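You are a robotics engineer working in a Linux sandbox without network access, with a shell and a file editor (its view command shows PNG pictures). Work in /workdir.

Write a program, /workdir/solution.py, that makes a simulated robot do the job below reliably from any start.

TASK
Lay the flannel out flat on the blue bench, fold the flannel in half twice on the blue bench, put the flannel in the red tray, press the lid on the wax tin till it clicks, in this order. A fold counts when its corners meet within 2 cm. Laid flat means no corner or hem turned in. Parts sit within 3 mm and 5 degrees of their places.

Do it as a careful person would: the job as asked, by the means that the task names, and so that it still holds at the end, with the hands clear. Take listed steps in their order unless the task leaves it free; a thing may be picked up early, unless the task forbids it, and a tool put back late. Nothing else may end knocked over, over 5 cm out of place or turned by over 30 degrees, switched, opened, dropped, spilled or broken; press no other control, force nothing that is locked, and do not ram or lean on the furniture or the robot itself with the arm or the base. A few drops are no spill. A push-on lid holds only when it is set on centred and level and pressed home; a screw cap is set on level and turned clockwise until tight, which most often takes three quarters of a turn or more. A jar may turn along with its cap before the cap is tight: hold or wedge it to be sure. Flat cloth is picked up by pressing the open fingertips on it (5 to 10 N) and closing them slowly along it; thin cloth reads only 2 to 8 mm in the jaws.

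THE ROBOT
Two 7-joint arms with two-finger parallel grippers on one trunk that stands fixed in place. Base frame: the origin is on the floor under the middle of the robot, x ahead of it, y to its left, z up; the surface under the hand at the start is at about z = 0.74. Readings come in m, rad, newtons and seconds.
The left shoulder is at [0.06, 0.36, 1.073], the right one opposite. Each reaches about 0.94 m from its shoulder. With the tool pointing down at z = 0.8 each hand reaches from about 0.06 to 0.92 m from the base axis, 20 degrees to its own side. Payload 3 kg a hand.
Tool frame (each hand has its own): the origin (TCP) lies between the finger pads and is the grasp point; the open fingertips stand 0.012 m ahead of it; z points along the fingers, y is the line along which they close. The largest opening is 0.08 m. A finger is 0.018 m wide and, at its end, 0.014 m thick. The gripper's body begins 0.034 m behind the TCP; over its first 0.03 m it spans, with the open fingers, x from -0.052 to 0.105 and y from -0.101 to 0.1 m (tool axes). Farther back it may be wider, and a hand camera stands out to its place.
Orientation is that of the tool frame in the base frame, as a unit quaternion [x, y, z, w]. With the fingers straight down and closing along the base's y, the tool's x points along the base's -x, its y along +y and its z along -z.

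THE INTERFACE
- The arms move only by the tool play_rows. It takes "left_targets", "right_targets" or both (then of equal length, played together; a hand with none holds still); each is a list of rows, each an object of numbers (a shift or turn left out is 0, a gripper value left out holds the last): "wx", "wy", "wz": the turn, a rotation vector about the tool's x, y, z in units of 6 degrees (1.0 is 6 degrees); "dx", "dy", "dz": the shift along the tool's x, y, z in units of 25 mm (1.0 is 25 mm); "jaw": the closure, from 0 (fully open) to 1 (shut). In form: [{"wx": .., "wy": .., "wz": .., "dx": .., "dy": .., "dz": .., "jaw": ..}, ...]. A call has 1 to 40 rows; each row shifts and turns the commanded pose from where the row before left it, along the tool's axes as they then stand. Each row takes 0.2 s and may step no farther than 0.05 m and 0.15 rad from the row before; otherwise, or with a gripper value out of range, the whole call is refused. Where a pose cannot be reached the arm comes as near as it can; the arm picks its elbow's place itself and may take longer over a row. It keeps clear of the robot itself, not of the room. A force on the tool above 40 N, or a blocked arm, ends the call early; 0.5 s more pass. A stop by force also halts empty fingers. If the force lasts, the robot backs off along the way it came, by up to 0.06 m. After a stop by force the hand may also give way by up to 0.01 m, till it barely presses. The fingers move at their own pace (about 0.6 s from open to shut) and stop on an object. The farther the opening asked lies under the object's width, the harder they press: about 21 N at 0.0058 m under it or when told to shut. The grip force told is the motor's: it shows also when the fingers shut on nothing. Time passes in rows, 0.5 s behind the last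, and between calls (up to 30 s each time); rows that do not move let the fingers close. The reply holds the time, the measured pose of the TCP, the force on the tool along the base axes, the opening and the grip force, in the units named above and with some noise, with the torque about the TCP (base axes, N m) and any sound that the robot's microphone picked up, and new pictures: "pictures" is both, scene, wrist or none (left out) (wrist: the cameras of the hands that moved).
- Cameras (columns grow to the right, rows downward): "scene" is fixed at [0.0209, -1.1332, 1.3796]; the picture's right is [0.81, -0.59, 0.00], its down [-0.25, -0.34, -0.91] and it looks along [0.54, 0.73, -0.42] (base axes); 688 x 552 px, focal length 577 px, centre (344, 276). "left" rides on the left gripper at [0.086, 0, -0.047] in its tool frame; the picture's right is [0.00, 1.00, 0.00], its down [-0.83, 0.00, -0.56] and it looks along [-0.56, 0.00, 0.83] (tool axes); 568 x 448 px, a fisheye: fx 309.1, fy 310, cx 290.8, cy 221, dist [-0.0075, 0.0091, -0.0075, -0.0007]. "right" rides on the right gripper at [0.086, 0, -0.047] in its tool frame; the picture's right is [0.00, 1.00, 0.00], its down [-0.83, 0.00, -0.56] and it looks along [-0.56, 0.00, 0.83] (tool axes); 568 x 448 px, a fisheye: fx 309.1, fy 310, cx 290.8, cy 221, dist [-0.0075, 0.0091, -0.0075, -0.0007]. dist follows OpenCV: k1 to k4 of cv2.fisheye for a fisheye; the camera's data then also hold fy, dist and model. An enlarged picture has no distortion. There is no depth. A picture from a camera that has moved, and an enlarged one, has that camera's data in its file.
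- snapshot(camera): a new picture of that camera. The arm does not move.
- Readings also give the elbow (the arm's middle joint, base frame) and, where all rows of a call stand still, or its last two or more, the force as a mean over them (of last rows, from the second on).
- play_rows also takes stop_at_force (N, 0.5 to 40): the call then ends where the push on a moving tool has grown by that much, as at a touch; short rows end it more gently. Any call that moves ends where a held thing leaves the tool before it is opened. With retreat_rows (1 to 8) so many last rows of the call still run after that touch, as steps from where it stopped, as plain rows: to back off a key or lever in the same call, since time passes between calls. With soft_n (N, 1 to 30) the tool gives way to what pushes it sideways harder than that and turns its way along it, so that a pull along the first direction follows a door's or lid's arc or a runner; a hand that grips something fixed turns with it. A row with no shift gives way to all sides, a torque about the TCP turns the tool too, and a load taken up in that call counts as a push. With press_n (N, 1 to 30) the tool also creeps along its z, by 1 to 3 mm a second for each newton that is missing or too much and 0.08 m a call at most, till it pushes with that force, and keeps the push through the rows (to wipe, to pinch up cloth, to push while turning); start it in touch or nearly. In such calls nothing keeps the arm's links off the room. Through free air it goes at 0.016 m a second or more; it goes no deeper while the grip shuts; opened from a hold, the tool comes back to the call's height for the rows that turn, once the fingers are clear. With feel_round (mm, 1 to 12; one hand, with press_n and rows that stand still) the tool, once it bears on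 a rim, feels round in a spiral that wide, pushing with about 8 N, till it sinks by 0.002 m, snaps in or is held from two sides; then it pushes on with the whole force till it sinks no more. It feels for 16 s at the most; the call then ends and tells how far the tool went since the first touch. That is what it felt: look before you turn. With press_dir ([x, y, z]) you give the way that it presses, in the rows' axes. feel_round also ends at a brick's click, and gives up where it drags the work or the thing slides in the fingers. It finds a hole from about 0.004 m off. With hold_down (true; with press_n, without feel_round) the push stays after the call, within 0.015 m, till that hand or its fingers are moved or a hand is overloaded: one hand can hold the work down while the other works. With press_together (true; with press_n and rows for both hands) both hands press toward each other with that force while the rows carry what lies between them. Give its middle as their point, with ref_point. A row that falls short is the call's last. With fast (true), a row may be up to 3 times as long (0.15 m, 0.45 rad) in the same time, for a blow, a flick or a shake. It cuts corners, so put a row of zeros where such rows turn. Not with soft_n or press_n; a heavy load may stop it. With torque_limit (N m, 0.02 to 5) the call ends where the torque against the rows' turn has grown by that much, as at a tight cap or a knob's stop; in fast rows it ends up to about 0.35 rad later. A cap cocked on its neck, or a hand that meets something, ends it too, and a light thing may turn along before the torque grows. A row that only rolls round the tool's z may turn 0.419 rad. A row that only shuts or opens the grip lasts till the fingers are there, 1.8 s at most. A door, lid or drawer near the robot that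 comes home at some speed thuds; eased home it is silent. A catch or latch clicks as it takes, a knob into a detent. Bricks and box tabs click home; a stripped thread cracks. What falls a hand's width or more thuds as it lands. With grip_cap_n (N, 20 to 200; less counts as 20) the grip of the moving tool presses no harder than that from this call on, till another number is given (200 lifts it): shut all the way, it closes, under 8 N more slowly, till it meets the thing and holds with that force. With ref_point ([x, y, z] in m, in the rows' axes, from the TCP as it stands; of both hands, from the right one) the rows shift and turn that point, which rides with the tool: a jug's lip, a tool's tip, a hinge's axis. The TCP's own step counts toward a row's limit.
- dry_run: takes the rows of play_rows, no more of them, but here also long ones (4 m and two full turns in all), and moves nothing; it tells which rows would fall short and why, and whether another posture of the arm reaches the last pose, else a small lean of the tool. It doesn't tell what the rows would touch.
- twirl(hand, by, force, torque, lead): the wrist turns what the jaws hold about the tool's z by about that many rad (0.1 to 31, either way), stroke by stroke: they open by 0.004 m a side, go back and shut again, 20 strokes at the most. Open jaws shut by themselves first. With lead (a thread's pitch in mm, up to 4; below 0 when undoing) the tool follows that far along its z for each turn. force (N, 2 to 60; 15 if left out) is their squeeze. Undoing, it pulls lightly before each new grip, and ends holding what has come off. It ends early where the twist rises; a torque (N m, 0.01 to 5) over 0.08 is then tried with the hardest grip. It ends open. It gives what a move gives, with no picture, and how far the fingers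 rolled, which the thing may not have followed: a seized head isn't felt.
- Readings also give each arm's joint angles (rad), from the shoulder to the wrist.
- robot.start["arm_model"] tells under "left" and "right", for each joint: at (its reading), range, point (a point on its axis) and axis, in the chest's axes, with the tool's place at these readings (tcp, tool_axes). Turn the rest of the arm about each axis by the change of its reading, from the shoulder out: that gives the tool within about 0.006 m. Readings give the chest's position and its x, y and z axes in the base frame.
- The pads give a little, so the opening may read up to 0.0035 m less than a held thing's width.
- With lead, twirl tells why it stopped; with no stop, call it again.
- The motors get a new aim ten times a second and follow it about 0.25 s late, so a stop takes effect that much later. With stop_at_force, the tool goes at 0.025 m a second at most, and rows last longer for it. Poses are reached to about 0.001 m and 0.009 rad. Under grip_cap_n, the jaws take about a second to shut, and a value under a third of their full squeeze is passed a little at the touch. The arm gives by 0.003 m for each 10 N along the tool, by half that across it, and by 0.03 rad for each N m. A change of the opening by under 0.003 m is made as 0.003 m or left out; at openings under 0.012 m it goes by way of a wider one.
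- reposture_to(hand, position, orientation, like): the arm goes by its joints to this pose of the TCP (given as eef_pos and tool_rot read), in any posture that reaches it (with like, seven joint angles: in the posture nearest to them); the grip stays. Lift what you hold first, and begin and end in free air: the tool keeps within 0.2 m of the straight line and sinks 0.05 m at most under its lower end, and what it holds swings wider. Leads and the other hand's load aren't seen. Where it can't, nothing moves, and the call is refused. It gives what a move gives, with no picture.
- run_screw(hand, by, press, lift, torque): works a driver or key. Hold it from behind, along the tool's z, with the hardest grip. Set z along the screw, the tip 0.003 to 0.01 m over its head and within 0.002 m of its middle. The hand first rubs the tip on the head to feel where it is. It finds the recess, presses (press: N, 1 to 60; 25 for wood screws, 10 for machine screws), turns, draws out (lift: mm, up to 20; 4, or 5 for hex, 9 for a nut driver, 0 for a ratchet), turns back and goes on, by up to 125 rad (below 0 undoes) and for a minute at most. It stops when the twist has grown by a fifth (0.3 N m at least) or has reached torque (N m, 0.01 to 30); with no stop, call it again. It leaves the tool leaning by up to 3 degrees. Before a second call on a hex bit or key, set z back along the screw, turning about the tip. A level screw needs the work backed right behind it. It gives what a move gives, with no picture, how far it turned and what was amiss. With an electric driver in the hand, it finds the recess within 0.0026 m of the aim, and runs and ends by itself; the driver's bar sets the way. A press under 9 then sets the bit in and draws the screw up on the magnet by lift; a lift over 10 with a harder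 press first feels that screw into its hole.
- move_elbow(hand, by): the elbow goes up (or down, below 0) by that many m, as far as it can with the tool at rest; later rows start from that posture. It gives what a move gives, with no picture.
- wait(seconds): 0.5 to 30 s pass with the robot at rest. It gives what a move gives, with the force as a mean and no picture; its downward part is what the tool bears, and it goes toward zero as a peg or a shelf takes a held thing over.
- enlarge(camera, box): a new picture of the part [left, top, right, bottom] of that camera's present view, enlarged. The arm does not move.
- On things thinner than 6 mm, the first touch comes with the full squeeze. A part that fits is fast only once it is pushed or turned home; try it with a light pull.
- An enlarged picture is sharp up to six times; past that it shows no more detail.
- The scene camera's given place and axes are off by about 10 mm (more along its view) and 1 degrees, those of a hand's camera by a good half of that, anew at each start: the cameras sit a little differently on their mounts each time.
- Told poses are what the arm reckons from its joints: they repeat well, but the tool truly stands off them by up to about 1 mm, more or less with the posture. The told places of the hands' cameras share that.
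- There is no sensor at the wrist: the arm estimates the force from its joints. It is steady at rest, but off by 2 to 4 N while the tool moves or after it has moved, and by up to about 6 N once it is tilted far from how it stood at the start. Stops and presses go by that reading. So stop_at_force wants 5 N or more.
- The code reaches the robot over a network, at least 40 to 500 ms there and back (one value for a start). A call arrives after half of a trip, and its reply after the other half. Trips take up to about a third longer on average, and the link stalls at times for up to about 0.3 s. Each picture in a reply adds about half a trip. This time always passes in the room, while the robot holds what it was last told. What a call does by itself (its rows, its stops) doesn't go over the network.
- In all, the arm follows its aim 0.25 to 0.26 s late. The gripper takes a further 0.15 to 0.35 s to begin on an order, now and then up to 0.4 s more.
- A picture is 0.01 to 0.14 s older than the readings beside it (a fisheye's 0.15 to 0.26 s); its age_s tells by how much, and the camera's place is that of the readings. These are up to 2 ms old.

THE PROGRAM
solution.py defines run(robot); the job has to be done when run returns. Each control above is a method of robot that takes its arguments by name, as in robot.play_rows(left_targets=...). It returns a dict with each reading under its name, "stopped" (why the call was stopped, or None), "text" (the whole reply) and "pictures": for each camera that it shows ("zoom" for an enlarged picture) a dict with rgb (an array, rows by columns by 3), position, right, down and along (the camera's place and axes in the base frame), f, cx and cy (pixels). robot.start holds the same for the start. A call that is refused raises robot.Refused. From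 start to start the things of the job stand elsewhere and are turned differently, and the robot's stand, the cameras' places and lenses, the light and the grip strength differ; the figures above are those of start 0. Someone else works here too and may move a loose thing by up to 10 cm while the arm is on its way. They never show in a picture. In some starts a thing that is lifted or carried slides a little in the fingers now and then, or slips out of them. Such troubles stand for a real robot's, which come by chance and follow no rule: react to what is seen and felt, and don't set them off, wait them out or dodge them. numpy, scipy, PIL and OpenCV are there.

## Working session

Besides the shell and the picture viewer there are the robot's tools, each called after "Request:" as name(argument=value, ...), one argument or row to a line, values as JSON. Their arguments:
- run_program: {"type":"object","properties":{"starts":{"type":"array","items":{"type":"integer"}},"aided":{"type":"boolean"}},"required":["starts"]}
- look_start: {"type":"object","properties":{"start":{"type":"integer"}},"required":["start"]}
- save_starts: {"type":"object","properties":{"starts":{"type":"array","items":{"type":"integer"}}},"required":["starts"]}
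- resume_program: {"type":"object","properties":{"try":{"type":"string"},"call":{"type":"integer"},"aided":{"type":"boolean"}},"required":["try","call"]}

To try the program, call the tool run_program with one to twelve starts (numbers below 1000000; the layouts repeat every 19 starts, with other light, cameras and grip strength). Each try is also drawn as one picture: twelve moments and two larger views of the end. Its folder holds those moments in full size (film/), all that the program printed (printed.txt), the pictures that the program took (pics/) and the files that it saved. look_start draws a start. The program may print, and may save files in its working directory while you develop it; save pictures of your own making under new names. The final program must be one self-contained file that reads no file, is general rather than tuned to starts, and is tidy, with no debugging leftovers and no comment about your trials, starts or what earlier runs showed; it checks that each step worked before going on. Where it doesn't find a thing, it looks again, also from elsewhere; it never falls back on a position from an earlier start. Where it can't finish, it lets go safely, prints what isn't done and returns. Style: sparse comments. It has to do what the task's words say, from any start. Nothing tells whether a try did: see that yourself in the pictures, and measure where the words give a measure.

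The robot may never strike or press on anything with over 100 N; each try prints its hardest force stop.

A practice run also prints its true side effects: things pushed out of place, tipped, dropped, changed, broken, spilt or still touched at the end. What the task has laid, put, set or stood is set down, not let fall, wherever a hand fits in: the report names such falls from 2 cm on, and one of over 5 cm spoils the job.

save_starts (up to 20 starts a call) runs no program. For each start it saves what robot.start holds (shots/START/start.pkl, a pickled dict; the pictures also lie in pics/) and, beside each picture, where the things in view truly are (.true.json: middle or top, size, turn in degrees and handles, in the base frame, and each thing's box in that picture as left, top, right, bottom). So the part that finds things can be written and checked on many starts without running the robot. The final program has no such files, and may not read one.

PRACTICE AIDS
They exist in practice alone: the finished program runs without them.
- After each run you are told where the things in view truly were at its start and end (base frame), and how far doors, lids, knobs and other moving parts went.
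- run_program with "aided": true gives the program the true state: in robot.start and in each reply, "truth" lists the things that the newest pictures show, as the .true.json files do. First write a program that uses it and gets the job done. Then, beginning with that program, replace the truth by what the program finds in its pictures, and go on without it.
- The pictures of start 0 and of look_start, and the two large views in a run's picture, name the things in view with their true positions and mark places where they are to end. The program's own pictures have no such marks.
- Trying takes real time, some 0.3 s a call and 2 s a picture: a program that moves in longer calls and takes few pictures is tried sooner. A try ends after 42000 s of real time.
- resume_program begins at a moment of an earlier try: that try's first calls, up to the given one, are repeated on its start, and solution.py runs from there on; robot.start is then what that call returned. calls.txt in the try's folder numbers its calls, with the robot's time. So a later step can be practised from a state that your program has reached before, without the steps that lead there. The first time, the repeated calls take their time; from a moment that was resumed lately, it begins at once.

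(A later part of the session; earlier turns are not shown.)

```bash
cd /workdir; cat src/d_plan.py
```

```text
# ---------------------------------------------------------------- planning

# A grasp is a spot and the direction along which the fingers close. It lies this far from an edge
# that runs beside the fingers, and this far from one that the outer finger stands on.
BESIDE, BEYOND = 0.012, PINCH / 2 + 0.0105
# A corner that is pinched may stay turned in, so the fingers keep this much farther off.
SPARED = 0.03
# A corner that falls this far short of its place is turned in.
BLUNT = 0.0135
# A turned corner that is higher than this stands up; a lower one is likely to be tucked under.
STANDING = 0.0055


class Bench:
    """What is known of the bench: its near edge and where the tray, the tin and the lid stand."""

    grid = Grid([0.2, -0.78], [1.02, 0.52], 0.002)

    def __init__(self, edge):
        # The hands keep this side of far, for the wall behind the bench.
        self.edge, self.far = edge, edge + BENCH_DEPTH - 0.13
        self.tray = self.tin = self.lid = None

    def update(self, views):
        """Takes in new views; forgets the tray's place where they speak against it."""
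        right_side = Grid([self.edge, -0.75], [0.92, 0.15], 0.002)
        for name, spot, height, least in (('lid', spot_lid, LID_HEIGHT, 0.06), ('tin', spot_tin, TIN_HEIGHT, 0.2)):
            place, score = max((spot(v, right_side, BENCH + height) for v in views), key=lambda found: found[1])
            if score > least:
                setattr(self, name, place)
        self.update_tray(views)
        if self.tray:
            self.map_room()

    def update_tray(self, views):
        grid = Grid([self.edge, -0.3], [1.0, 0.6], 0.002)
        evidence = tray_evidence(views, grid)
        middle, turn, share = find_tray(evidence, grid)
        self.tray and log('TRAYFIT %.3f' % (share - evidence[self.to_tray(grid.xy) < 0].mean()))  # DBG
        if share > 0.85:
            self.tray = middle, turn
        elif self.tray and share > evidence[self.to_tray(grid.xy) < 0].mean() + 0.07:
            self.tray = None

    def map_room(self):
        """Maps the room for cloth on the bench, and for fingers, which also fit into the tray."""
        to_tray = self.to_tray(self.grid.xy)
        to_tin, to_lid = (norm(self.grid.xy - (9 if p is None else p)) - LID_RADIUS for p in (self.tin, self.lid))
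        self.room = np.minimum.reduce([to_tray - 0.007, to_tin + 0.007, to_lid])
        self.finger_room = np.minimum.reduce([np.abs(to_tray + 0.007) - 0.007, self.grid.xy[..., 0] - self.edge + 0.005, to_tin, to_lid])

    def to_tray(self, xy):
        return to_box(xy - self.tray[0], self.tray[1], TRAY_SIZE)

    def room_for(self, middles, turn, size):
        """The room round a rectangle at each of the middles; below 0 by as much as it overlaps something."""
        corners = np.array(list(product((-0.5, 0.5), repeat=2)))
        own, trays = (corners * s @ heading(np.array([t, t + 90])) for s, t in ((size, turn), (TRAY_SIZE, self.tray[1])))
        # A brushed tin slides aside, whereas the tray turns into the way of what catches its corner.
        discs = [(self.tin, TIN_RADIUS - 0.005), (self.lid, LID_RADIUS), (self.tray[0], TRAY_SIZE / 2 + 0.007)]
        discs += [(self.tray[0] + corner, 0.007) for corner in trays]
        return np.min([to_box(centre - middles, turn, size) - radius for centre, radius in discs if centre is not None]
                      + [self.to_tray(middles + corner) - 0.007 for corner in own], 0)

    def fingers_fit(self, p):
        tips = p[:2] + np.outer(np.linspace(-1, 1, 5), (PINCH / 2 + 0.008) * heading(p[3] + 90))
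        return self.grid.read(self.finger_room, tips).min() > 0.014

    def in_reach(self, poses):
        return all(p[0] < self.far and spare_reach(h, p[:2], p[2], leaning(h, p)[4]) > 0 for h, p in poses.items())

    def free_line(self, hand):
        """The start and the end of a long free strip for one hand to draw the flannel along and two to take it up from."""
        middles = Grid([self.edge + 0.08, -0.3], [self.edge + 0.36, 0.1], 0.02).xy.reshape(-1, 1, 1, 1, 2)
        along = np.outer([0.26, 0.32, 0.38, 0.44], np.linspace(-0.5, 0.5, 9))[..., None]
        spots = (middles + along * heading(np.arange(0, 360, 10))[:, None, None]).reshape(-1, 9, 2)
        start, end = spots[:, 0], spots[:, -1]
        near, far = (end + back * unit(start - end) for back in (0.03, 0.21))
        room = np.minimum(self.grid.read(self.room, spots), spots[..., 0] - self.edge).min(1)
        later = np.max([np.min([spare_reach('left', a, TOUCH), spare_reach('right', b, TOUCH), arm_gap(a, b) - 0.13], 0)
                        for a, b in ((near, far), (far, near))], 0)
        above = np.max([spare_reach(hand, start, HANG, lean) for lean in (-30, 0, 30)], 0)
        spare = np.min([spare_reach(hand, end, TOUCH), above, later, self.far - spots[..., 0].max(1)], 0)
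        astray = norm((near + far) / 2 - [self.edge + 0.2, -0.08])
        best = np.argmax(5 * norm(end - start) + ease(room - 0.04, 0.025) + ease(spare, 0.02) - 5 * astray)
        return start[best], end[best]

    def sites(self, pair, size, turns, way, then, need, lead, run_up, low):
        """Where to let go of a piece that is dragged along way * heading(turn), as pairs, the best first.

        size is the piece's length and width, lead how far it reaches ahead of the hands; then are the
        spots (behind the hands, to their left) that the left and the right hand will have to reach next,
        need how much that counts, and low the stretch about the end of their way where the fingers are low.
        """
        length, width = size
        middles = Grid([self.edge, -0.45], [min(0.84, self.far - 0.01), 0.12], 0.004).xy.reshape(-1, 2)
        fingers = []
        for hand, yaw in zip(HANDS, pair.yaws):
            outward = SIDE[hand] * (pair.span + pair.slack() * np.array([0, 1])) / 2
            fingers += [(u, v) + t * heading(yaw + 90) for u in np.linspace(*low, 8) for v in outward for t in (-0.031, 0, 0.031)]
        found = []
        for turn in turns:
            axes = np.array([way * heading(turn), heading(turn + 90)])
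            last = middles + np.outer([1, -1], (pair.span + pair.slack()) / 2 * axes[1])[:, None]
            coming = middles + (np.array(then) * [-1, 1] @ axes)[:, None]
            spare, later = (np.min([spare_reach(h, p, TOUCH) for h, p in zip(HANDS, spots)], 0) for spots in (last, coming))
            for hand in HANDS:
                start = middles - (length + 0.05) * axes[0] + SIDE[hand] * pair.span / 2 * axes[1]
                above = np.max([spare_reach(hand, start, TOUCH + length, lean) for lean in (-30, 0, 30)], 0)
                later = np.min([later, above, self.far - start[:, 0]], 0)
            ok = np.flatnonzero(spare > 0.002)
            spots = middles[ok, None] + np.array(fingers) @ axes
            ok = ok[np.minimum(self.grid.read(self.room, spots), spots[..., 0] - self.edge + 0.02).min(1) > 0.012]
            if not len(ok):
                continue
            centres = middles[ok] + (lead - length / 2) * axes[0]
            nearest = centres[:, 0] - np.abs(axes[:, 0]) @ size / 2
            room = np.minimum(self.room_for(centres, turn, size), nearest - self.edge - 0.008)
            swept = self.room_for(centres - (length + run_up) / 2 * axes[0], turn, (run_up, width))
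            score = (ease(room, 0.012) + np.minimum(room, 0) / 0.008 + 0.5 * ease(swept, 0.012) + np.minimum(swept, 0) / 0.003
                     + 0.3 * ease(spare[ok], 0.015) + need * (ease(later[ok], 0.015) + ease(arm_gap(*coming[:, ok]) - 0.115, 0.005))
                     - 0.004 * abs(turn) - 1.5 * nearest - 0.8 * np.abs(middles[ok, 1]))
            k = np.argmax(score)
            found.append((score[k], pair.but(middle=middles[ok[k]], turn=turn)))
            found[-1][1].__class__.told = {**getattr(Pair, 'told', {}), turn: (score[k], middles[ok[k]], turn, way, pair.span, 'room', room[k], swept[k], 'spare', spare[ok[k]], later[ok[k]])}  # DBG
        [log('SITE', *[a if isinstance(a, str) else np.round(a, 3) for a in Pair.told[p.turn]]) for _, p in sorted(found, key=lambda site: -site[0])[:1]]  # DBG
        return [site for _, site in sorted(found, key=lambda site: -site[0])]

    def fitting(self, cloth, *grasps):
        """The pair that takes two grasps, if the arms can."""
        poses = sorted((pose(spot, TOUCH, bearing(closing) - 90) for spot, closing in grasps), key=lambda p: -p[1])
        if not all(cloth.under(p) > 0.004 and self.fingers_fit(p) for p in poses):
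            return None
        for order in (poses, poses[::-1]):
            pair = Pair.of(*order)
            # Each camera points away from the other hand, or at the robot.
            pair.yaws = wrap(pair.yaws + [70, -70], 180) - [70, -70]
            if (all(spare_reach(h, p[:2], TOUCH) > 0.001 for h, p in zip(HANDS, order))
                    and pair.clear() and pair.but(span=pair.span - 0.8 * pair.slack()).clear()):
                return pair
        return None


def ease(margin, scale):
    """Rises with a margin and levels off at 0 once there is plenty of it."""
    x = margin / scale
    return np.where(x > 0, -np.exp(-np.abs(x)), x - 1)


def corner_grasps(tip, way):
    """The grasps at a corner that close along and across the hem that runs the given way."""
    hem, side = tip.arms[way], tip.arms[-way]
    start = tip.point + hem * SPARED
    return (start + hem * BEYOND + side * BESIDE, hem), (start + hem * BESIDE + side * BEYOND, side)


def edge_grasps(cloth, index):
    """The grasps at a point of the outline that close along and across it."""
    point, along = (a[index % len(a)] for a in (cloth.line, cloth.along))
    inward = heading(bearing(along) + 90)
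    return (point + inward * BESIDE, along), (point + inward * BEYOND, inward)


def whole_hem_holds(cloth):
    """Holds at two clean corners with a hem between them, as (merit, grasp, other grasp)."""
    corners = [tip for tip in cloth.tips if tip.square]
    for tip, end, way in product(corners, corners, (-1, 1)):
        run, length = cloth.hem(tip, way), (end.index - tip.index) * way % len(cloth.line)
        if length < run + 15 and abs(length / 1000 - CLOTH) < 0.03:
            merit = 1.0 - 200 * (tip.wavy + end.wavy) + min(run, 330) / 1000
            for (i, a), (j, b) in product(enumerate(corner_grasps(tip, way)), enumerate(corner_grasps(end, -way))):
                yield merit - (0.4 if i != j else 0.1 * (1 - i)), a, b


def hem_holds(cloth):
    """Holds on a straight stretch of the outline that runs from a tip; a clean corner is best."""
    for tip, way in product(cloth.tips, (-1, 1)):
        for length in range(min(cloth.hem(tip, way), 330) - 45, 170, -10):
            stretch = cloth.line[(tip.index + way * np.arange(20, length + 20)) % len(cloth.line)]
            if tip.square:
                first, merit = corner_grasps(tip, way), min(cloth.hem(tip, -way), 100) / 2000
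            elif to_segment(stretch, stretch[0], stretch[-1]).max() < 0.008:
                first, merit = (edge_grasps(cloth, tip.index + way * 55)[0], edge_grasps(cloth, tip.index + way * 40)[1]), -0.08
            else:
                continue
            for a, b, bonus in zip(first, edge_grasps(cloth, tip.index + way * length), (0, 0.03)):
                yield merit + bonus + length / 1000, a, b


def rim_grasps(cloth):
    """Grasps just inside the outline, as (merit, grasp); best where it lies low, as a single layer does, and at corners."""
    ends = [(t.index, 0.05 if t.square else 0.02) for t in cloth.tips] + [(k, 0) for k in range(0, len(cloth.line), 40)]
    inside = cloth.grid.xy[::2, ::2][cloth.depth[::2, ::2] > 0.009]
    corners = np.array([t.point for t in cloth.tips if t.square]).reshape(-1, 2)
    for k, bonus in ends:
        near = inside[norm(inside - cloth.line[k]) < 0.075]
        for closing in heading(np.arange(0, 180, 30)):
            tips = near[:, None] + np.outer([-1, 1], (PINCH / 2 + 0.003) * closing)
            spared = (norm(tips[:, :, None] - corners) > SPARED + 0.008).all((1, 2))
            fit = near[spared & (cloth.grid.read(cloth.depth, tips).min(1) > 0.009)]
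            if len(fit):
                away = norm(fit - cloth.line[k])
                spot = fit[away.argmin()]
                yield bonus - away.min() - 4 * cloth.height_near(spot), (spot, closing)


def rim_holds(cloth):
    """Holds well apart on the rim; on a wide footprint, both on one side of it."""
    grasps = list(rim_grasps(cloth))
    for i, (merit, a) in enumerate(grasps):
        for other, b in grasps[:i]:
            apart = norm(a[0] - b[0])
            if 0.13 < apart < 0.36:
                athwart = max(cloth.grid.read(cloth.depth, (a[0] + b[0]) / 2) - 0.04, 0) * (cloth.area > 0.49 * CLOTH ** 2)
                yield 0.6 * min(apart, 0.28) + merit + other - 4 * athwart, a, b


def folded(cloth, folds):
    """The footprint's corners, a long side first, if it is that of the flannel laid flat and folded so many times."""
    corners, stray = cloth.quad()
    sides = norm(np.roll(corners, -1, 0) - corners)
    first = int(sides[1::2].sum() > sides[::2].sum())
    corners, sides = np.roll(corners, -first, 0), np.roll(sides, -first)
    blunt = norm(cloth.line[:, None] - corners).min(0)
    off = sides - CLOTH * np.tile([(1, 1), (1, 0.5), (0.5, 0.5)][folds], 2)
    skew = abs(norm(corners[0] - corners[2]) - norm(corners[1] - corners[3]))
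    log('SHAPE', folds, 'off', off, 'stray %.4f blunt %.4f skew %.4f area %.3f' % (stray, blunt.max(), skew, cloth.area / CLOTH ** 2), corners.round(3).tolist())  # DBG
    fine = -0.016 < off.min() and off.max() < 0.012 and stray < 0.0115 and skew < 0.025 and blunt.max() < BLUNT
    if folds == 2:
        fine = fine and off.min() > -0.009 and stray < 0.0095 and blunt.max() < 0.012
    fine and folds and log('RIDGE %.1f' % cloth.ridge(), blunt)  # DBG
    return corners if fine and (folds == 0 or cloth.ridge() < 8) else None


def corners_out(cloth, corners, leeway):
    """Whether no corner is turned in, going by its own hems and by the whole outline; the leeway is for standing ones."""
    short, height = np.array([cloth.curl(corner) for corner in corners]).T
    faults = (short + norm(cloth.line[:, None] - corners).min(0)) / 2
    log('CORNERS', faults, height, leeway)  # DBG
    return (faults < 0.0078 + leeway * np.where(height > STANDING, 1, 0.2)).all()


def turned_corner(cloth):
    """The corners of a flannel that lies flat but for one that is turned in a little, that one first."""
    corners, stray = cloth.quad()
    blunt = norm(cloth.line[:, None] - corners).min(0)
    square = np.abs(norm(np.roll(corners, -1, 0) - corners) - CLOTH).max() < 0.025
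    if square and stray < 0.025 and 0.0105 < blunt.max() < 0.03:
        return np.roll(corners, -blunt.argmax(), 0)
```

```bash
cd /workdir; cat src/b_vis.py src/c_find.py
```

```text
# ---------------------------------------------------------------- cameras

class View:
    """A hand camera's picture with its lens; mount corrects the told place (shift, turn) in the camera's axes."""

    def __init__(self, picture, hand, mount=None):
        self.rgb = np.ascontiguousarray(picture['rgb'])
        self.hand = hand
        self.k = np.array(picture['dist']) if picture.get('model') == 'fisheye' else None
        self.f = np.array([picture['f'], picture.get('fy', picture['f'])])
        self.c = np.array([picture['cx'], picture['cy']])
        self.above_fingers = self.c[1] + 0.29 * self.f[1]
        self.told_place = np.array(picture['position'], float)
        self.told_axes = Rotation.from_matrix(np.c_[picture['right'], picture['down'], picture['along']]).as_matrix()
        self.correct(np.zeros(6) if mount is None else mount)

    def correct(self, mount):
        self.place = self.told_place + self.told_axes @ mount[:3]
        self.axes = self.told_axes @ Rotation.from_rotvec(mount[3:6]).as_matrix()

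    def bend(self, t):
        t2 = t * t
        return t * (1 + t2 * (self.k[0] + t2 * (self.k[1] + t2 * (self.k[2] + t2 * self.k[3]))))

    def project(self, points):
        q = (np.asarray(points, float) - self.place) @ self.axes
        if self.k is None:
            scale = 1 / np.maximum(q[..., 2], 1e-6)
        else:
            r = np.hypot(q[..., 0], q[..., 1]) + 1e-12
            t = np.arctan2(r, q[..., 2])
            scale = np.where(t < 1.3, self.bend(t), 9.0) / r
        return q[..., :2] * scale[..., None] * self.f + self.c

    def rays(self, pixels):
        n = (np.asarray(pixels, float) - self.c) / self.f
        r = norm(n) + 1e-12
        t = np.arctan(r) if self.k is None else r.copy()
        for _ in range(0 if self.k is None else 4):
            t += r - self.bend(t)
        return np.concatenate([n * (np.sin(t) / r)[..., None], np.cos(t)[..., None]], -1) @ self.axes.T

    def sample(self, image, xy, z):
        uv = self.project(np.dstack([xy, np.full(xy.shape[:2], z)])).astype(np.float32)
        return cv2.remap(image, uv[..., 0], uv[..., 1], cv2.INTER_LINEAR)

    def hit(self, pixels, z):
        d = self.rays(pixels)
        return self.place + d * ((z - self.place[2]) / np.minimum(d[..., 2], -1e-3))[..., None]


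class Grid:
    """A level raster over the bench; rows run along x, columns along y."""

    def __init__(self, low, high, step):
        self.low, self.step = np.array(low, float), step
        self.shape = tuple(np.ceil((np.array(high) - self.low) / step).astype(int))
        self.xy = self.low + np.stack(np.mgrid[:self.shape[0], :self.shape[1]], -1) * step

    def at(self, cells):
        return self.low + np.asarray(cells, float)[..., ::-1] * self.step

    def cell(self, xy):
        return ((np.asarray(xy, float)[..., :2] - self.low) / self.step)[..., ::-1]

    def read(self, image, xy):
        c = np.rint(self.cell(xy)).astype(int)
        return image[np.clip(c[..., 1], 0, self.shape[0] - 1), np.clip(c[..., 0], 0, self.shape[1] - 1)]

    def warp(self, view, z, *images, lowest=None):
        """The images as seen from above on the level z, and where they cover the raster."""
        uv = view.project(np.dstack([self.xy, np.full(self.shape, z)])).astype(np.float32)
        h, w = view.rgb.shape[:2]
        seen = (uv[..., 0] > 1) & (uv[..., 0] < w - 2) & (uv[..., 1] > 1) & (uv[..., 1] < (lowest or h - 2))
        return (*(cv2.remap(image, uv[..., 0], uv[..., 1], cv2.INTER_LINEAR) for image in images), seen)


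def tones(view, sigma):
    """Yellowness and redness, both nearly independent of the brightness."""
    r, g, b = cv2.split(blur(view.rgb, sigma) + 6)
    return ((r + g) / 2 - b) / ((r + g) / 2 + b), (r - g) / (r + g)


def disc(radius):
    return cv2.getStructuringElement(cv2.MORPH_ELLIPSE, (2 * int(radius) + 1,) * 2)


def grow(mask, radius):
    return cv2.dilate(mask.astype(np.uint8), disc(radius)) > 0


def shrink(mask, radius):
    return cv2.erode(mask.astype(np.uint8), disc(radius)) > 0


def largest(mask):
    n, labels, stats, _ = cv2.connectedComponentsWithStats(mask.astype(np.uint8), connectivity=4)
    return labels == 1 + np.argmax(stats[1:, 4]) if n > 1 else np.zeros(mask.shape, bool)


def blur(image, sigma):
    return cv2.GaussianBlur(image.astype(np.float32), (0, 0), sigma)


def local_mean(image, mask, sigma):
    return blur(image * mask, sigma) / (blur(mask, sigma) + 1e-6)


def grain(view, grid, z):
    """The bench's fine mottling as seen from above, and where it is to be seen."""
    yellow, red = tones(view, 1.5)
    blue = ((yellow < -0.045) & (red < 0.02) & (view.rgb.max(2) > 45)).astype(np.float32)
    light, blue, seen = grid.warp(view, z, np.log(view.rgb.astype(np.float32).sum(2) + 10), blue)
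    ok = shrink((blue > 0.99) & seen, 4).astype(np.float32)
    return np.clip((local_mean(light, ok, 1.0) - local_mean(light, ok, 5)) * ok, -0.03, 0.03), ok


def match_grain(views, grid, z, reach):
    """Rows of (view, other view, likeness, pixel, other pixel) for patches of the bench that two views share."""
    maps = [grain(v, grid, z) for v in views]
    half, found = 20, []
    edge = half + reach
    cover = [cv2.blur(ok, (2 * half + 1,) * 2) for _, ok in maps]
    spots = [(i, j) for i in range(edge, grid.shape[0] - edge, 26) for j in range(edge, grid.shape[1] - edge, 26)]
    for a, b in ((a, b) for a in range(len(views)) for b in range(a)):
        for i, j in spots:
            if min(cover[a][i, j], cover[b][i, j]) < 0.85:
                continue
            score = cv2.matchTemplate(maps[b][0][i - edge:i + edge + 1, j - edge:j + edge + 1],
                                      maps[a][0][i - half:i + half + 1, j - half:j + half + 1], cv2.TM_CCOEFF_NORMED)
            _, best, _, (u, v) = cv2.minMaxLoc(score)
            if best < 0.3 or not (0 < u < 2 * reach and 0 < v < 2 * reach):
                continue
            du, dv = ((p - m) / (2 * (2 * best - p - m) + 1e-9) for m, p in
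                      ((score[v, u - 1], score[v, u + 1]), (score[v - 1, u], score[v + 1, u])))
            here, there = grid.at([[j, i], [j + u + du - reach, i + v + dv - reach]])
            found.append((a, b, best, *views[a].project([*here, z]), *views[b].project([*there, z])))
    return np.array(found).reshape(-1, 7)


def calibrate(views):
    """The mounts of both hand cameras, from how their views of the bench's grain fit together."""
    grid = Grid([0.2, -0.8], [1.05, 0.6], 0.002)
    spread = np.array(([0.005] * 3 + [0.01] * 3) * 2)
    x = np.zeros(12)

    def mount(x):
        mounts = dict(zip(HANDS, (x * spread).reshape(2, 6)))
        for v in views:
            v.correct(mounts[v.hand])
        return mounts

    def gaps(x):
        mount(x)
        out = np.zeros((len(pairs), 2))
        for n, v in enumerate(views):
            for side, sign in ((0, 1), (1, -1)):
                pick = pairs[:, side] == n
                out[pick] += sign * v.hit(pairs[pick, 3 + 2 * side:5 + 2 * side], BENCH)[:, :2]
        return out * pairs[:, 2:3]

    for reach, scale in ((20, 0.003), (8, 0.001), (3, 0.0006)):
        mount(x)
        pairs = match_grain(views, grid, BENCH, reach)
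        if len(pairs) < 30:
            break
        x = least_squares(lambda x: np.r_[gaps(x).ravel() / scale, 0.6 * x], x, loss='cauchy').x
    log('CAL', len(pairs), (norm(gaps(x)) < 0.001).sum(), repr(x * spread))  # DBG
    return mount(x)


# ---------------------------------------------------------------- finding things

def around(image, radius, n=16):
    """The image's values on a circle round each cell."""
    size = image.shape[::-1]
    return np.array([cv2.warpAffine(image, np.float32([[1, 0, -u], [0, 1, -v]]), size, borderMode=cv2.BORDER_REPLICATE)
                     for u, v in radius * heading(np.arange(n) * 360 / n)])


def best_cell(score, grid, seen, radius):
    score = np.where(shrink(seen, radius / grid.step), blur(score, 0.8), -1)
    _, best, _, cell = cv2.minMaxLoc(score)
    return grid.at(cell), best


def spot_lid(view, grid, z):
    """The place of the lid's pale ring on the level z, and how well it shows."""
    light, seen = grid.warp(view, z, np.log(view.rgb[..., 0].astype(np.float32) + 20))
    inner, ring, outer = (around(light, (LID_RING + d) / grid.step) for d in (-0.006, 0, 0.0055))
    return best_cell(np.sort(ring - np.maximum(inner, outer), 0)[3:9].mean(0), grid, seen, 0.012)


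def spot_tin(view, grid, z):
    """The place of the amber wax on the level z, and how well it shows."""
    yellow, seen = grid.warp(view, z, tones(view, 0.6)[0])
    yellow = np.clip(yellow, -0.05, 0.25)
    inner, outer = (around(yellow, (TIN_RADIUS + d) / grid.step) for d in (-0.007, 0.006))
    step = np.minimum(inner, np.minimum(inner.min(0), yellow) + 0.05) - outer
    return best_cell(np.sort(step, 0)[3:9].mean(0), grid, seen, 0.025)


def tray_evidence(views, grid):
    """Positive where the views show red on the level of the tray's rim, negative where they show the bench."""
    red, blue = np.zeros((2,) + grid.shape, np.float32)
    for view in views:
        yellowness, redness = tones(view, 0.7)
        r, g, b = cv2.split(view.rgb.astype(np.float32))
        masks = (redness > 0.12) & (g - b < 0.3 * (r - g)) & (r > 40), (yellowness < -0.03) & (redness < 0.02) & (b > 45)
        *masks, seen = grid.warp(view, BENCH + TRAY_RIM, *np.float32(masks), lowest=view.above_fingers)
        red, blue = np.maximum(red, masks[0] * seen), np.maximum(blue, masks[1] * seen)
    return red * (1 - blue) - 0.5 * blue


def find_tray(evidence, grid):
    """The square that takes in most evidence: middle, turn and the share of it seen red."""
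    side = round(TRAY_SIZE / grid.step) | 1

    def fit(turn):
        square = cv2.warpAffine(np.pad(np.ones((side, side), np.float32), side // 4),
                                cv2.getRotationMatrix2D((side // 2 + side // 4,) * 2, turn, 1), (side + side // 4 * 2,) * 2)
        _, best, _, cell = cv2.minMaxLoc(cv2.filter2D(evidence, -1, square, borderType=cv2.BORDER_CONSTANT))
        return best / side ** 2 - 2e-5 * abs(turn), tuple(grid.at(cell)), turn

    turn = max(map(fit, range(-42, 46, 6)))[2]
    share, middle, turn = max(map(fit, range(turn - 3, turn + 4)))
    log('TRAY %.2f' % share, np.array(middle), turn)  # DBG
    return np.array(middle), turn, share


def near_edge(*looks):
    """The x of the bench's near edge: the straight border that shows in the same place in every look."""
    grid = Grid([0.15, -0.6], [0.55, 0.3], 0.002)
    profiles = []
    for views in looks:
        steps = []
        for view in views:
            light, seen = grid.warp(view, BENCH, np.log(view.rgb.astype(np.float32) + 15))
            step = np.zeros(grid.shape)
            step[2:-2] = np.abs(light[4:] - light[:-4]).mean(2)
            steps.append(np.ma.array(step, mask=~shrink(seen, 3)))
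        steps = np.ma.concatenate(steps, 1)
        profiles.append(np.where(steps.count(1) > 100, np.ma.median(steps, 1).filled(0), 0))
    profile = np.min(profiles, 0)
    strong = np.flatnonzero((profile > 0.6 * profile.max()) & (profile == maximum_filter1d(profile, 9)))
    log('EDGE', profile.max(), np.max(np.where(abs(np.arange(len(profile)) - strong[-1]) > 8, profile, 0)))  # DBG
    return grid.low[0] + strong[-1] * grid.step + 0.008


def cloth_share(view):
    """For each pixel, how far it is flannel: 0.5 on the outline."""
    yellow, red = tones(view, 0.6)
    sure = largest((yellow > 0.33) & (red < 0.2))
    n, labels = cv2.connectedComponents(shrink((yellow > 0.14) & (red < 0.2), 1).astype(np.uint8), connectivity=4)
    core = (np.bincount(labels[sure], minlength=n) > 30)[labels] & (labels > 0)
    if core.sum() < 50:
        return np.zeros(yellow.shape, np.float32)
    _, g, b = cv2.split(blur(view.rgb, 0.6))
    inner, near = shrink(core, 1), grow(core, 4)
    high, low = (local_mean(g - b, mask, 4) for mask in (inner, ~near))
    return np.maximum(np.clip((g - b - low) / np.maximum(high - low, 15), 0, 1) * near, inner).astype(np.float32)


def outline(mask, grid):
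    """The mask's outer border as points 1 mm apart, anticlockwise seen from above."""
    found = cv2.findContours(mask.astype(np.uint8), cv2.RETR_EXTERNAL, cv2.CHAIN_APPROX_NONE)[0]
    p = gaussian_filter1d(grid.at(max(found, key=len)[:, 0]), 1.0, axis=0, mode='wrap')
    if cross(p, np.roll(p, -1, 0)).sum() < 0:
        p = p[::-1]
    p = np.vstack([p, p[:1]])
    s = np.r_[0, np.cumsum(norm(np.diff(p, axis=0)))]
    t = np.arange(0, s[-1], 0.001)
    return np.c_[np.interp(t, s, p[:, 0]), np.interp(t, s, p[:, 1])]


class Tip:
    """A convex point of an outline; arms run back and ahead from it."""

    def __init__(self, line, index):
        n = len(line)
        back, ahead = (fit_line(line[(index + way * np.arange(3, 20)) % n]) for way in (-1, 1))
        self.index = index
        self.arms = {-1: back[1], 1: ahead[1]}
        self.angle = np.degrees(np.arccos(np.clip(back[1] @ ahead[1], -1, 1)))
        self.point = meet(back, ahead) if 40 < self.angle < 140 else line[index]
        self.blunt = norm(line[(index + np.arange(-4, 5)) % n] - self.point).min()
        self.wavy = max(back[2], ahead[2])
        self.square = 78 < self.angle < 106 and self.blunt < 0.003 and self.wavy < 0.00045


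class Cloth:
    """The flannel's footprint: what all the views that cover a spot show as flannel."""

    def __init__(self, views, z, tin=None):
        self.z, self.views = z, views
        self.shares = shares = [cloth_share(v) for v in views]
        spots = np.vstack([v.hit(np.argwhere(s > 0.5)[::23, ::-1], z)[:, :2] for v, s in zip(views, shares)])
        spots = spots[norm(spots - [0.6, -0.1]) < 0.8]
        self.area, self.whole = 0.0, False
        if len(spots) < 20:
            return
        self.grid = Grid(spots.min(0) - 0.03, spots.max(0) + 0.03, 0.001)
        share, covered = np.ones(self.grid.shape, np.float32), np.zeros(self.grid.shape, bool)
        for view, s in zip(views, shares):
            s, seen = self.grid.warp(view, z, s, lowest=view.above_fingers)
            share = np.where(seen, np.minimum(share, s), share)
            covered |= seen
        if tin is not None:
            # The wax has the flannel's colour.
            tops = [tin + (tin - v.place[:2]) * (BENCH + TIN_HEIGHT - z) / (v.place[2] - BENCH - TIN_HEIGHT) for v in views]
            share[np.max([to_segment(self.grid.xy, tin, top) for top in tops], 0) < TIN_RADIUS + 0.002] = 0
        self.mask = largest((share > 0.5) & covered)
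        self.area = self.mask.sum() * 1e-6
        if self.area < 0.003:
            return
        self.whole = not (grow(self.mask, 2) & ~covered).any()
        self.middle = self.grid.xy[self.mask].mean(0)
        self.depth = cv2.distanceTransform(self.mask.astype(np.uint8), cv2.DIST_L2, 3) * 0.001
        self.line = line = outline(self.mask, self.grid)
        a, b = line - np.roll(line, 9, 0), np.roll(line, -9, 0) - line
        self.along = unit(a + b)
        self.bend = gaussian_filter1d(np.arctan2(cross(a, b), (a * b).sum(1)), 1.0, mode='wrap')
        peaks = (self.bend > 0.6) & (self.bend == maximum_filter1d(self.bend, 13, mode='wrap'))
        self.tips = [Tip(line, i) for i in np.flatnonzero(peaks)]

    @cached_property
    def heights(self):
        """For each point of the outline, the height at which the textures of two views agree best."""
        grid = Grid(self.grid.low, self.grid.xy[-1, -1], 0.0015)
        lights = [np.log(v.rgb[..., :2].sum(2, dtype=np.float32) + 20) for v in self.views]
        levels, likeness = np.arange(0, 0.05, 0.00125), []
        for z in levels:
            maps = [v.sample(light, grid.xy, BENCH + z) for v, light in zip(self.views, lights)]
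            a, b = (np.clip(blur(m, 0.6) - blur(m, 3), -0.02, 0.02) for m in maps)
            likeness.append(blur(a * b, 4) / np.sqrt(blur(a * a, 4) * blur(b * b, 4) + 1e-12))
        return np.minimum(grid.read(levels[np.argmax(likeness, 0)], self.line), 0.03)

    def height_near(self, spot):
        away = norm(self.line - spot)
        return self.heights[away < away.min() + 0.025].mean()

    def ridge(self):
        """How many times stronger than the weave a hem or a pleat shows well inside the outline."""
        strengths = []
        for view in self.views:
            light, _ = self.grid.warp(view, self.z, np.log(view.rgb[..., :2].sum(2, dtype=np.float32) + 20))
            fine, coarse = (local_mean(light, self.depth > 0.006, sigma) for sigma in (1.5, 5))
            detail = np.sort(abs(fine - coarse)[self.depth > 0.01])
            strengths.append(detail[-100] / max(np.median(detail), 0.0053))
        return max(strengths)

    def still_there(self, views, margin):
        """Whether newer views still show flannel all over the footprint."""
        for view in views:
            yellow, seen = self.grid.warp(view, self.z, tones(view, 1.0)[0], lowest=view.above_fingers)
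            bare = (self.depth > margin) & seen & (yellow < 0)
            bare.sum() > 50 and log('BARE', bare.sum())  # DBG
            if bare.sum() > 800:
                return False
        return True

    def hem(self, tip, way):
        """How many mm the outline runs on from a tip without a sharp turn."""
        ahead = (tip.index + way * np.arange(14, 380)) % len(self.line)
        heads = self.along[ahead] * way
        so_far = unit(self.line[ahead] - tip.point)
        off = (heads * so_far).sum(1) < np.cos(np.radians(32))
        off[:-8] &= off[8:]
        return 14 + (int(np.argmax(off)) if off.any() else len(off))

    def under(self, p):
        """How far inside the outline both open fingertips come down."""
        return self.grid.read(self.depth, fingertips(p)).min()

    def quad(self):
        """The corners of the four straight sides that fit the outline best, and how far it strays from them."""
        box = cv2.boxPoints(cv2.minAreaRect((self.line * 1000).astype(np.float32))).astype(float) / 1000
        corners = box if cross(box[1] - box[0], box[2] - box[1]) > 0 else box[::-1]
        for _ in range(2):
            away = np.array([to_segment(self.line, a, b) for a, b in zip(corners, np.roll(corners, -1, 0))])
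            plain = norm(self.line[:, None] - corners).min(1) > 0.012
            sides = [self.line[plain & (away.argmin(0) == k)] for k in range(4)]
            if min(map(len, sides)) < 20:
                return corners, 1.0
            lines = [fit_line(side) for side in sides]
            corners = np.array([meet(lines[k - 1], lines[k]) for k in range(4)])
        away = np.array([to_segment(self.line, a, b) for a, b in zip(corners, np.roll(corners, -1, 0))])
        return corners, away.min(0).max()

    def curl(self, corner):
        """How far the cloth's corner falls short of where its hems point, and how high it stands."""
        k = norm(self.line - corner).argmin()
        hems = [fit_line(self.line[(k + way * np.arange(24, 65)) % len(self.line)]) for way in (-1, 1)]
        point, out = meet(*hems), -unit(hems[0][1] + hems[1][1])
        grid = Grid(corner - 0.03, corner + 0.03, 0.0005)
        slants, reaches = [], []
        for view, share in zip(self.views, self.shares):
            share, seen = grid.warp(view, self.z, share, lowest=view.above_fingers)
            if seen.all() and share.max() > 0.5:
                slants.append((point - view.place[:2]) @ out / (view.place[2] - self.z))
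                reaches.append(((grid.xy - point) @ out)[largest(share > 0.5)].max())
        if len(slants) < 2 or np.ptp(slants) < 0.3:
            return norm(self.line - point).min(), 0.0
        height, reach = np.polyfit(slants, reaches, 1)
        return -reach, height


def fingertips(p):
    return p[:2] + np.outer([-1, 1], (PINCH / 2 + 0.003) * heading(p[3] + 90))


def fit_ring(view, image, rough, z, radius, edge):
    """The circle (x, y, radius) of a bright ring, or of a bright disc's edge, on the level z, or None."""
    rays = heading(np.arange(0, 360, 5.0))
    radii = radius + np.arange(-0.005, 0.005, 0.0001)
    circle = np.r_[rough, radius]
    for _ in range(2):
        spots = circle[:2] + radii[:, None] * rays[:, None]
        profile = view.sample(image, spots, z)
        strength = gaussian_filter1d(-profile if edge else profile, 5, axis=1, order=int(edge), mode='nearest')
        rim = spots[np.arange(len(rays)), strength.argmax(1)]
        circle = least_squares(lambda c: (norm(rim - c[:2]) - c[2]) / 0.0002, circle, loss='cauchy', x_scale=0.001).x
    scatter = np.median(abs(norm(rim - circle[:2]) - circle[2]))
    log('RING', circle, scatter.round(5))  # DBG
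    return circle if scatter < 0.0005 and abs(circle[2] - radius) < 0.003 else None


def fit_lid(view, rough, z):
    return fit_ring(view, view.rgb[..., 0].astype(np.float32), rough, z, LID_RING, False)


def find_lid(view, near, z, within=0.11):
    rough, score = spot_lid(view, Grid(near - within, near + within, 0.001), z)
    return fit_lid(view, rough, z) if score > 0.06 else None


def find_tin(view, near, z, within=0.11):
    rough, score = spot_tin(view, Grid(near - within, near + within, 0.001), z)
    return fit_ring(view, tones(view, 0.6)[0], rough, z, TIN_RADIUS - 0.001, True) if score > 0.15 else None
```

```bash
cd /workdir; cat dev/w1.py; echo ----; cat dev/f0.py; echo ----; cat dev/f3.py; echo ---; cat /tmp/p.py; echo ---; python3 dev/f0.py 060 | cut -c1-200 | head -80
```

```text
_step = Flannel.step
def _limited(self, cloth, corners):
    self.n = getattr(self, 'n', 0) + 1
    if self.n == 1: self.tucked = 1
    if self.n > 4 or self.stage == FLAT:
        self.draw(cloth)
        raise GiveUp('out of practice rounds')
    _step(self, cloth, corners)
Flannel.step = _limited
----
import glob,re,sys
for d in sorted(x for p in sys.argv[1:] for x in glob.glob(f'/workdir/runs/{p}*')):
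    L=open(d+'/log.txt').read().splitlines(); on=False
    for l in L:
        if l.startswith('HOLD fold 0'): on=True; hold=re.sub(r'\s+',' ',l[12:]); w=''; out=''
        if on and l.startswith('#') and ' t=' in l:
            ws=re.findall(r' w(\S+) g(\S+)',l)
            if ws and max(float(a) for a,_ in ws)<0.02: w='/'.join('%.0f'%(float(a)*1e4) for a,_ in ws)
        if on and l.startswith('MISHAP'): on=False
        if on and l.startswith('SHAPE 1'):
            off=[float(x)*1e3 for x in re.search(r'off \[(.*?)\]',l).group(1).split()]; out='off '+' '.join('%3.0f'%x for x in off)+' stray %4.1f blunt %4.1f'%tuple(float(x)*1e3 for x in re.search(r'stray (\S+) blunt (\S+)',l).groups())
        if on and l.startswith('RIDGE'): out+=' '+l[:10]
        if on and l.startswith('STAGE'): on=False; print(d.split('start')[1],'@%4s'%l.split()[3],'%2s'%l.split()[1],w,out,'turn %.0f'%float(hold.split(']')[1].split()[0]))
----
import glob,re,sys,json,numpy as np
rows=[]
for d in sorted(x for p in sys.argv[1:] for x in glob.glob(f'/workdir/runs/{p}*')):
    try: L=open(d+'/log.txt').read().splitlines()
    except: continue
    for i,l in enumerate(L):
        if not l.startswith('HOLD fold 0'): continue
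        sh=[x for x in L[:i] if x.startswith('SHAPE 0')]
        if not sh: continue
        C=np.array(json.loads(sh[-1][sh[-1].index('[['):]))
        seq=[]
        for x in L[i+1:i+40]:
            if x.startswith(('MISHAP','STAGE')): break
            P=re.findall(r'([lr]):\[([^\]]*)\] F\[([^\]]*)\] w(\S+) g(\S+)',x)
            if P: seq.append([([float(v) for v in p.split()],[float(v) for v in F.split(',')],float(w),float(g)) for h,p,F,w,g in P]+[float(re.search(r' t=(\S+)',x)[1])])
        k=next((k for k,s in enumerate(seq) if s[0][2]<0.02),None)
        if k is None or k+1>=len(seq): continue
        for h in (0,1):
            p,F,w,g=seq[k-1][h]; p2,F2,w2,g2=seq[k][h]
            M=(C+np.roll(C,-1,0))/2; j=np.linalg.norm(M-p[:2],axis=1).argmin()
            side=C[(j+1)%4]-C[j]; Ls=np.linalg.norm(side)
            offc=(np.array(p[:2])-M[j])@side/Ls
            rows.append((d.split('/')[-1].replace('_start','_'),'lr'[h],w*1e3,Ls*1e3,offc*1e3,(p[2]-.754)*1e3,F[2]-seq[0][h][1][2],(p2[2]-.754)*1e3,F2[2]-seq[0][h][1][2],seq[k][2]-seq[k-1][2],w2*1e3,seq[k+1][h][2]*1e3,p[0],p[1],p[3]))
for r in sorted(rows,key=lambda r:r[11]): print('%s %s open %.0f L %.0f off %4.1f z %4.1f F %4.1f -> z %4.1f F %4.1f dt %.1f w %.1f %.1f  at %.2f %.2f yaw %.0f'%r)
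---
import re
def sub(f,a,b,n=1):
    s=open(f).read(); assert s.count(a)>=1,(f,a); assert n!=1 or s.count(a)==1,(f,a,s.count(a)); open(f,'w').write(s.replace(a,b))
def between(f,a,b,new):
    s=open(f).read(); i=s.index(a); j=s.index(b,i); open(f,'w').write(s[:i]+new+s[j:])
A,C,D,E='src/a_core.py','src/c_find.py','src/d_plan.py','src/e_job.py'
---
114 @ 151  1 26/29 off   5   1   6   1 stray  2.6 blunt  3.6 RIDGE 4.6  turn 5
115 @  73  1 18/24 off   2  -1   9   1 stray  8.4 blunt 11.5 RIDGE 4.2  turn -2
118 @ 373 -1 22/25 off   5  -0   1  -2 stray  5.1 blunt  5.4 RIDGE 9.8  turn -4
118 @ 476  1 25/25 off   4  -0   3   2 stray  3.7 blunt  5.3 RIDGE 4.3  turn -0
118 @ 857  1 22/25 off   3  -1   4   2 stray  3.7 blunt  5.5 RIDGE 4.1  turn 1
119 @ 134  1 27/24 off   1   1   5   1 stray  5.7 blunt  7.9 RIDGE 4.1  turn -90
121 @ 207 -1 18/25 off  -0   0  -1  -0 stray  4.0 blunt  5.3 RIDGE 38.4 turn -84
121 @ 424  1 25/25 off   3   1  -0  -1 stray  4.2 blunt  6.0 RIDGE 4.8  turn -90
124 @  95  1 22/26 off   1   1   3  -0 stray  2.8 blunt  3.9 RIDGE 3.9  turn 1
125 @ 109  1 23/23 off  -3  -2   6  -1 stray  6.2 blunt  6.0 RIDGE 4.0  turn 0
125 @ 188  1 26/20 off  -4   1   7  -3 stray  4.1 blunt  5.8 RIDGE 3.8  turn -1
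125 @ 270  1 26/26 off   6   2   6   1 stray  3.1 blunt  4.3 RIDGE 4.0  turn -0
127 @ 315 -1 22/29 off  12   4   5  -5 stray  7.6 blunt 10.1 RIDGE 18.0 turn 20
127 @ 396  1 25/25 off   5   1  -1   2 stray  6.1 blunt  6.4 RIDGE 4.5  turn -1
127 @ 442 -1 25/18 off   9   3   6  -2 stray  9.1 blunt 12.7 RIDGE 14.2 turn 17
127 @ 580  1 25/29 off   4   0   7   1 stray  4.3 blunt  5.6 RIDGE 4.6  turn 19
127 @ 928  1 25/25 off  -0   2   5  -2 stray  5.0 blunt  4.9 RIDGE 4.4  turn 16
127 @ 982  1 25/25 off   0   3   9  -6 stray  5.1 blunt  5.5 RIDGE 4.5  turn 21
128 @ 216 -1 18/26 off  16  -2  -3  -1 stray  8.9 blunt 10.7 turn 93
128 @ 311  1 26/26 off   6   1   5   1 stray  3.6 blunt  5.3 RIDGE 4.5  turn 91
129 @ 272 -1 18/26 off   8   3  -2  -7 stray 13.0 blunt 14.5 turn 3
129 @ 306 -1 26/18 off   4   1  -2   1 stray 15.3 blunt 20.8 turn -86
129 @ 372  1 26/26 off   2  -3  -2   0 stray  4.1 blunt  3.6 RIDGE 4.6  turn -86
129 @ 426  1 26/26 off   1  -2   3   1 stray  3.6 blunt  5.2 RIDGE 4.3  turn 0
129 @ 623 -1 22/18 off   7  -4  -1   1 stray 10.5 blunt 13.7 turn 1
129 @ 657  1 26/26 off   2  -2   4   1 stray  4.2 blunt  6.3 RIDGE 4.8  turn -1
129 @ 833  1 26/26 off   2  -1   1   0 stray  5.0 blunt  7.1 RIDGE 4.8  turn -89
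131 @ 103 -1 27/18 off   9  -7   1   2 stray  8.3 blunt 11.7 RIDGE 8.7  turn -1
131 @ 195  1 26/26 off   6  -1   4   1 stray  4.6 blunt  5.7 RIDGE 4.6  turn -90
132 @  91 -1 25/25 off   3   0  -1  -3 stray 29.2 blunt  4.6 turn 9
132 @ 125 -1 25/17 off  11   4  -8  -2 stray 29.5 blunt 18.8 turn 18
132 @ 546  1 25/17 off   5  -2  -2   1 stray  4.4 blunt  5.3 RIDGE 5.7  turn 0
132 @ 770  1 27/25 off   4  -1   2  -1 stray  4.0 blunt  6.1 RIDGE 4.8  turn 88
```

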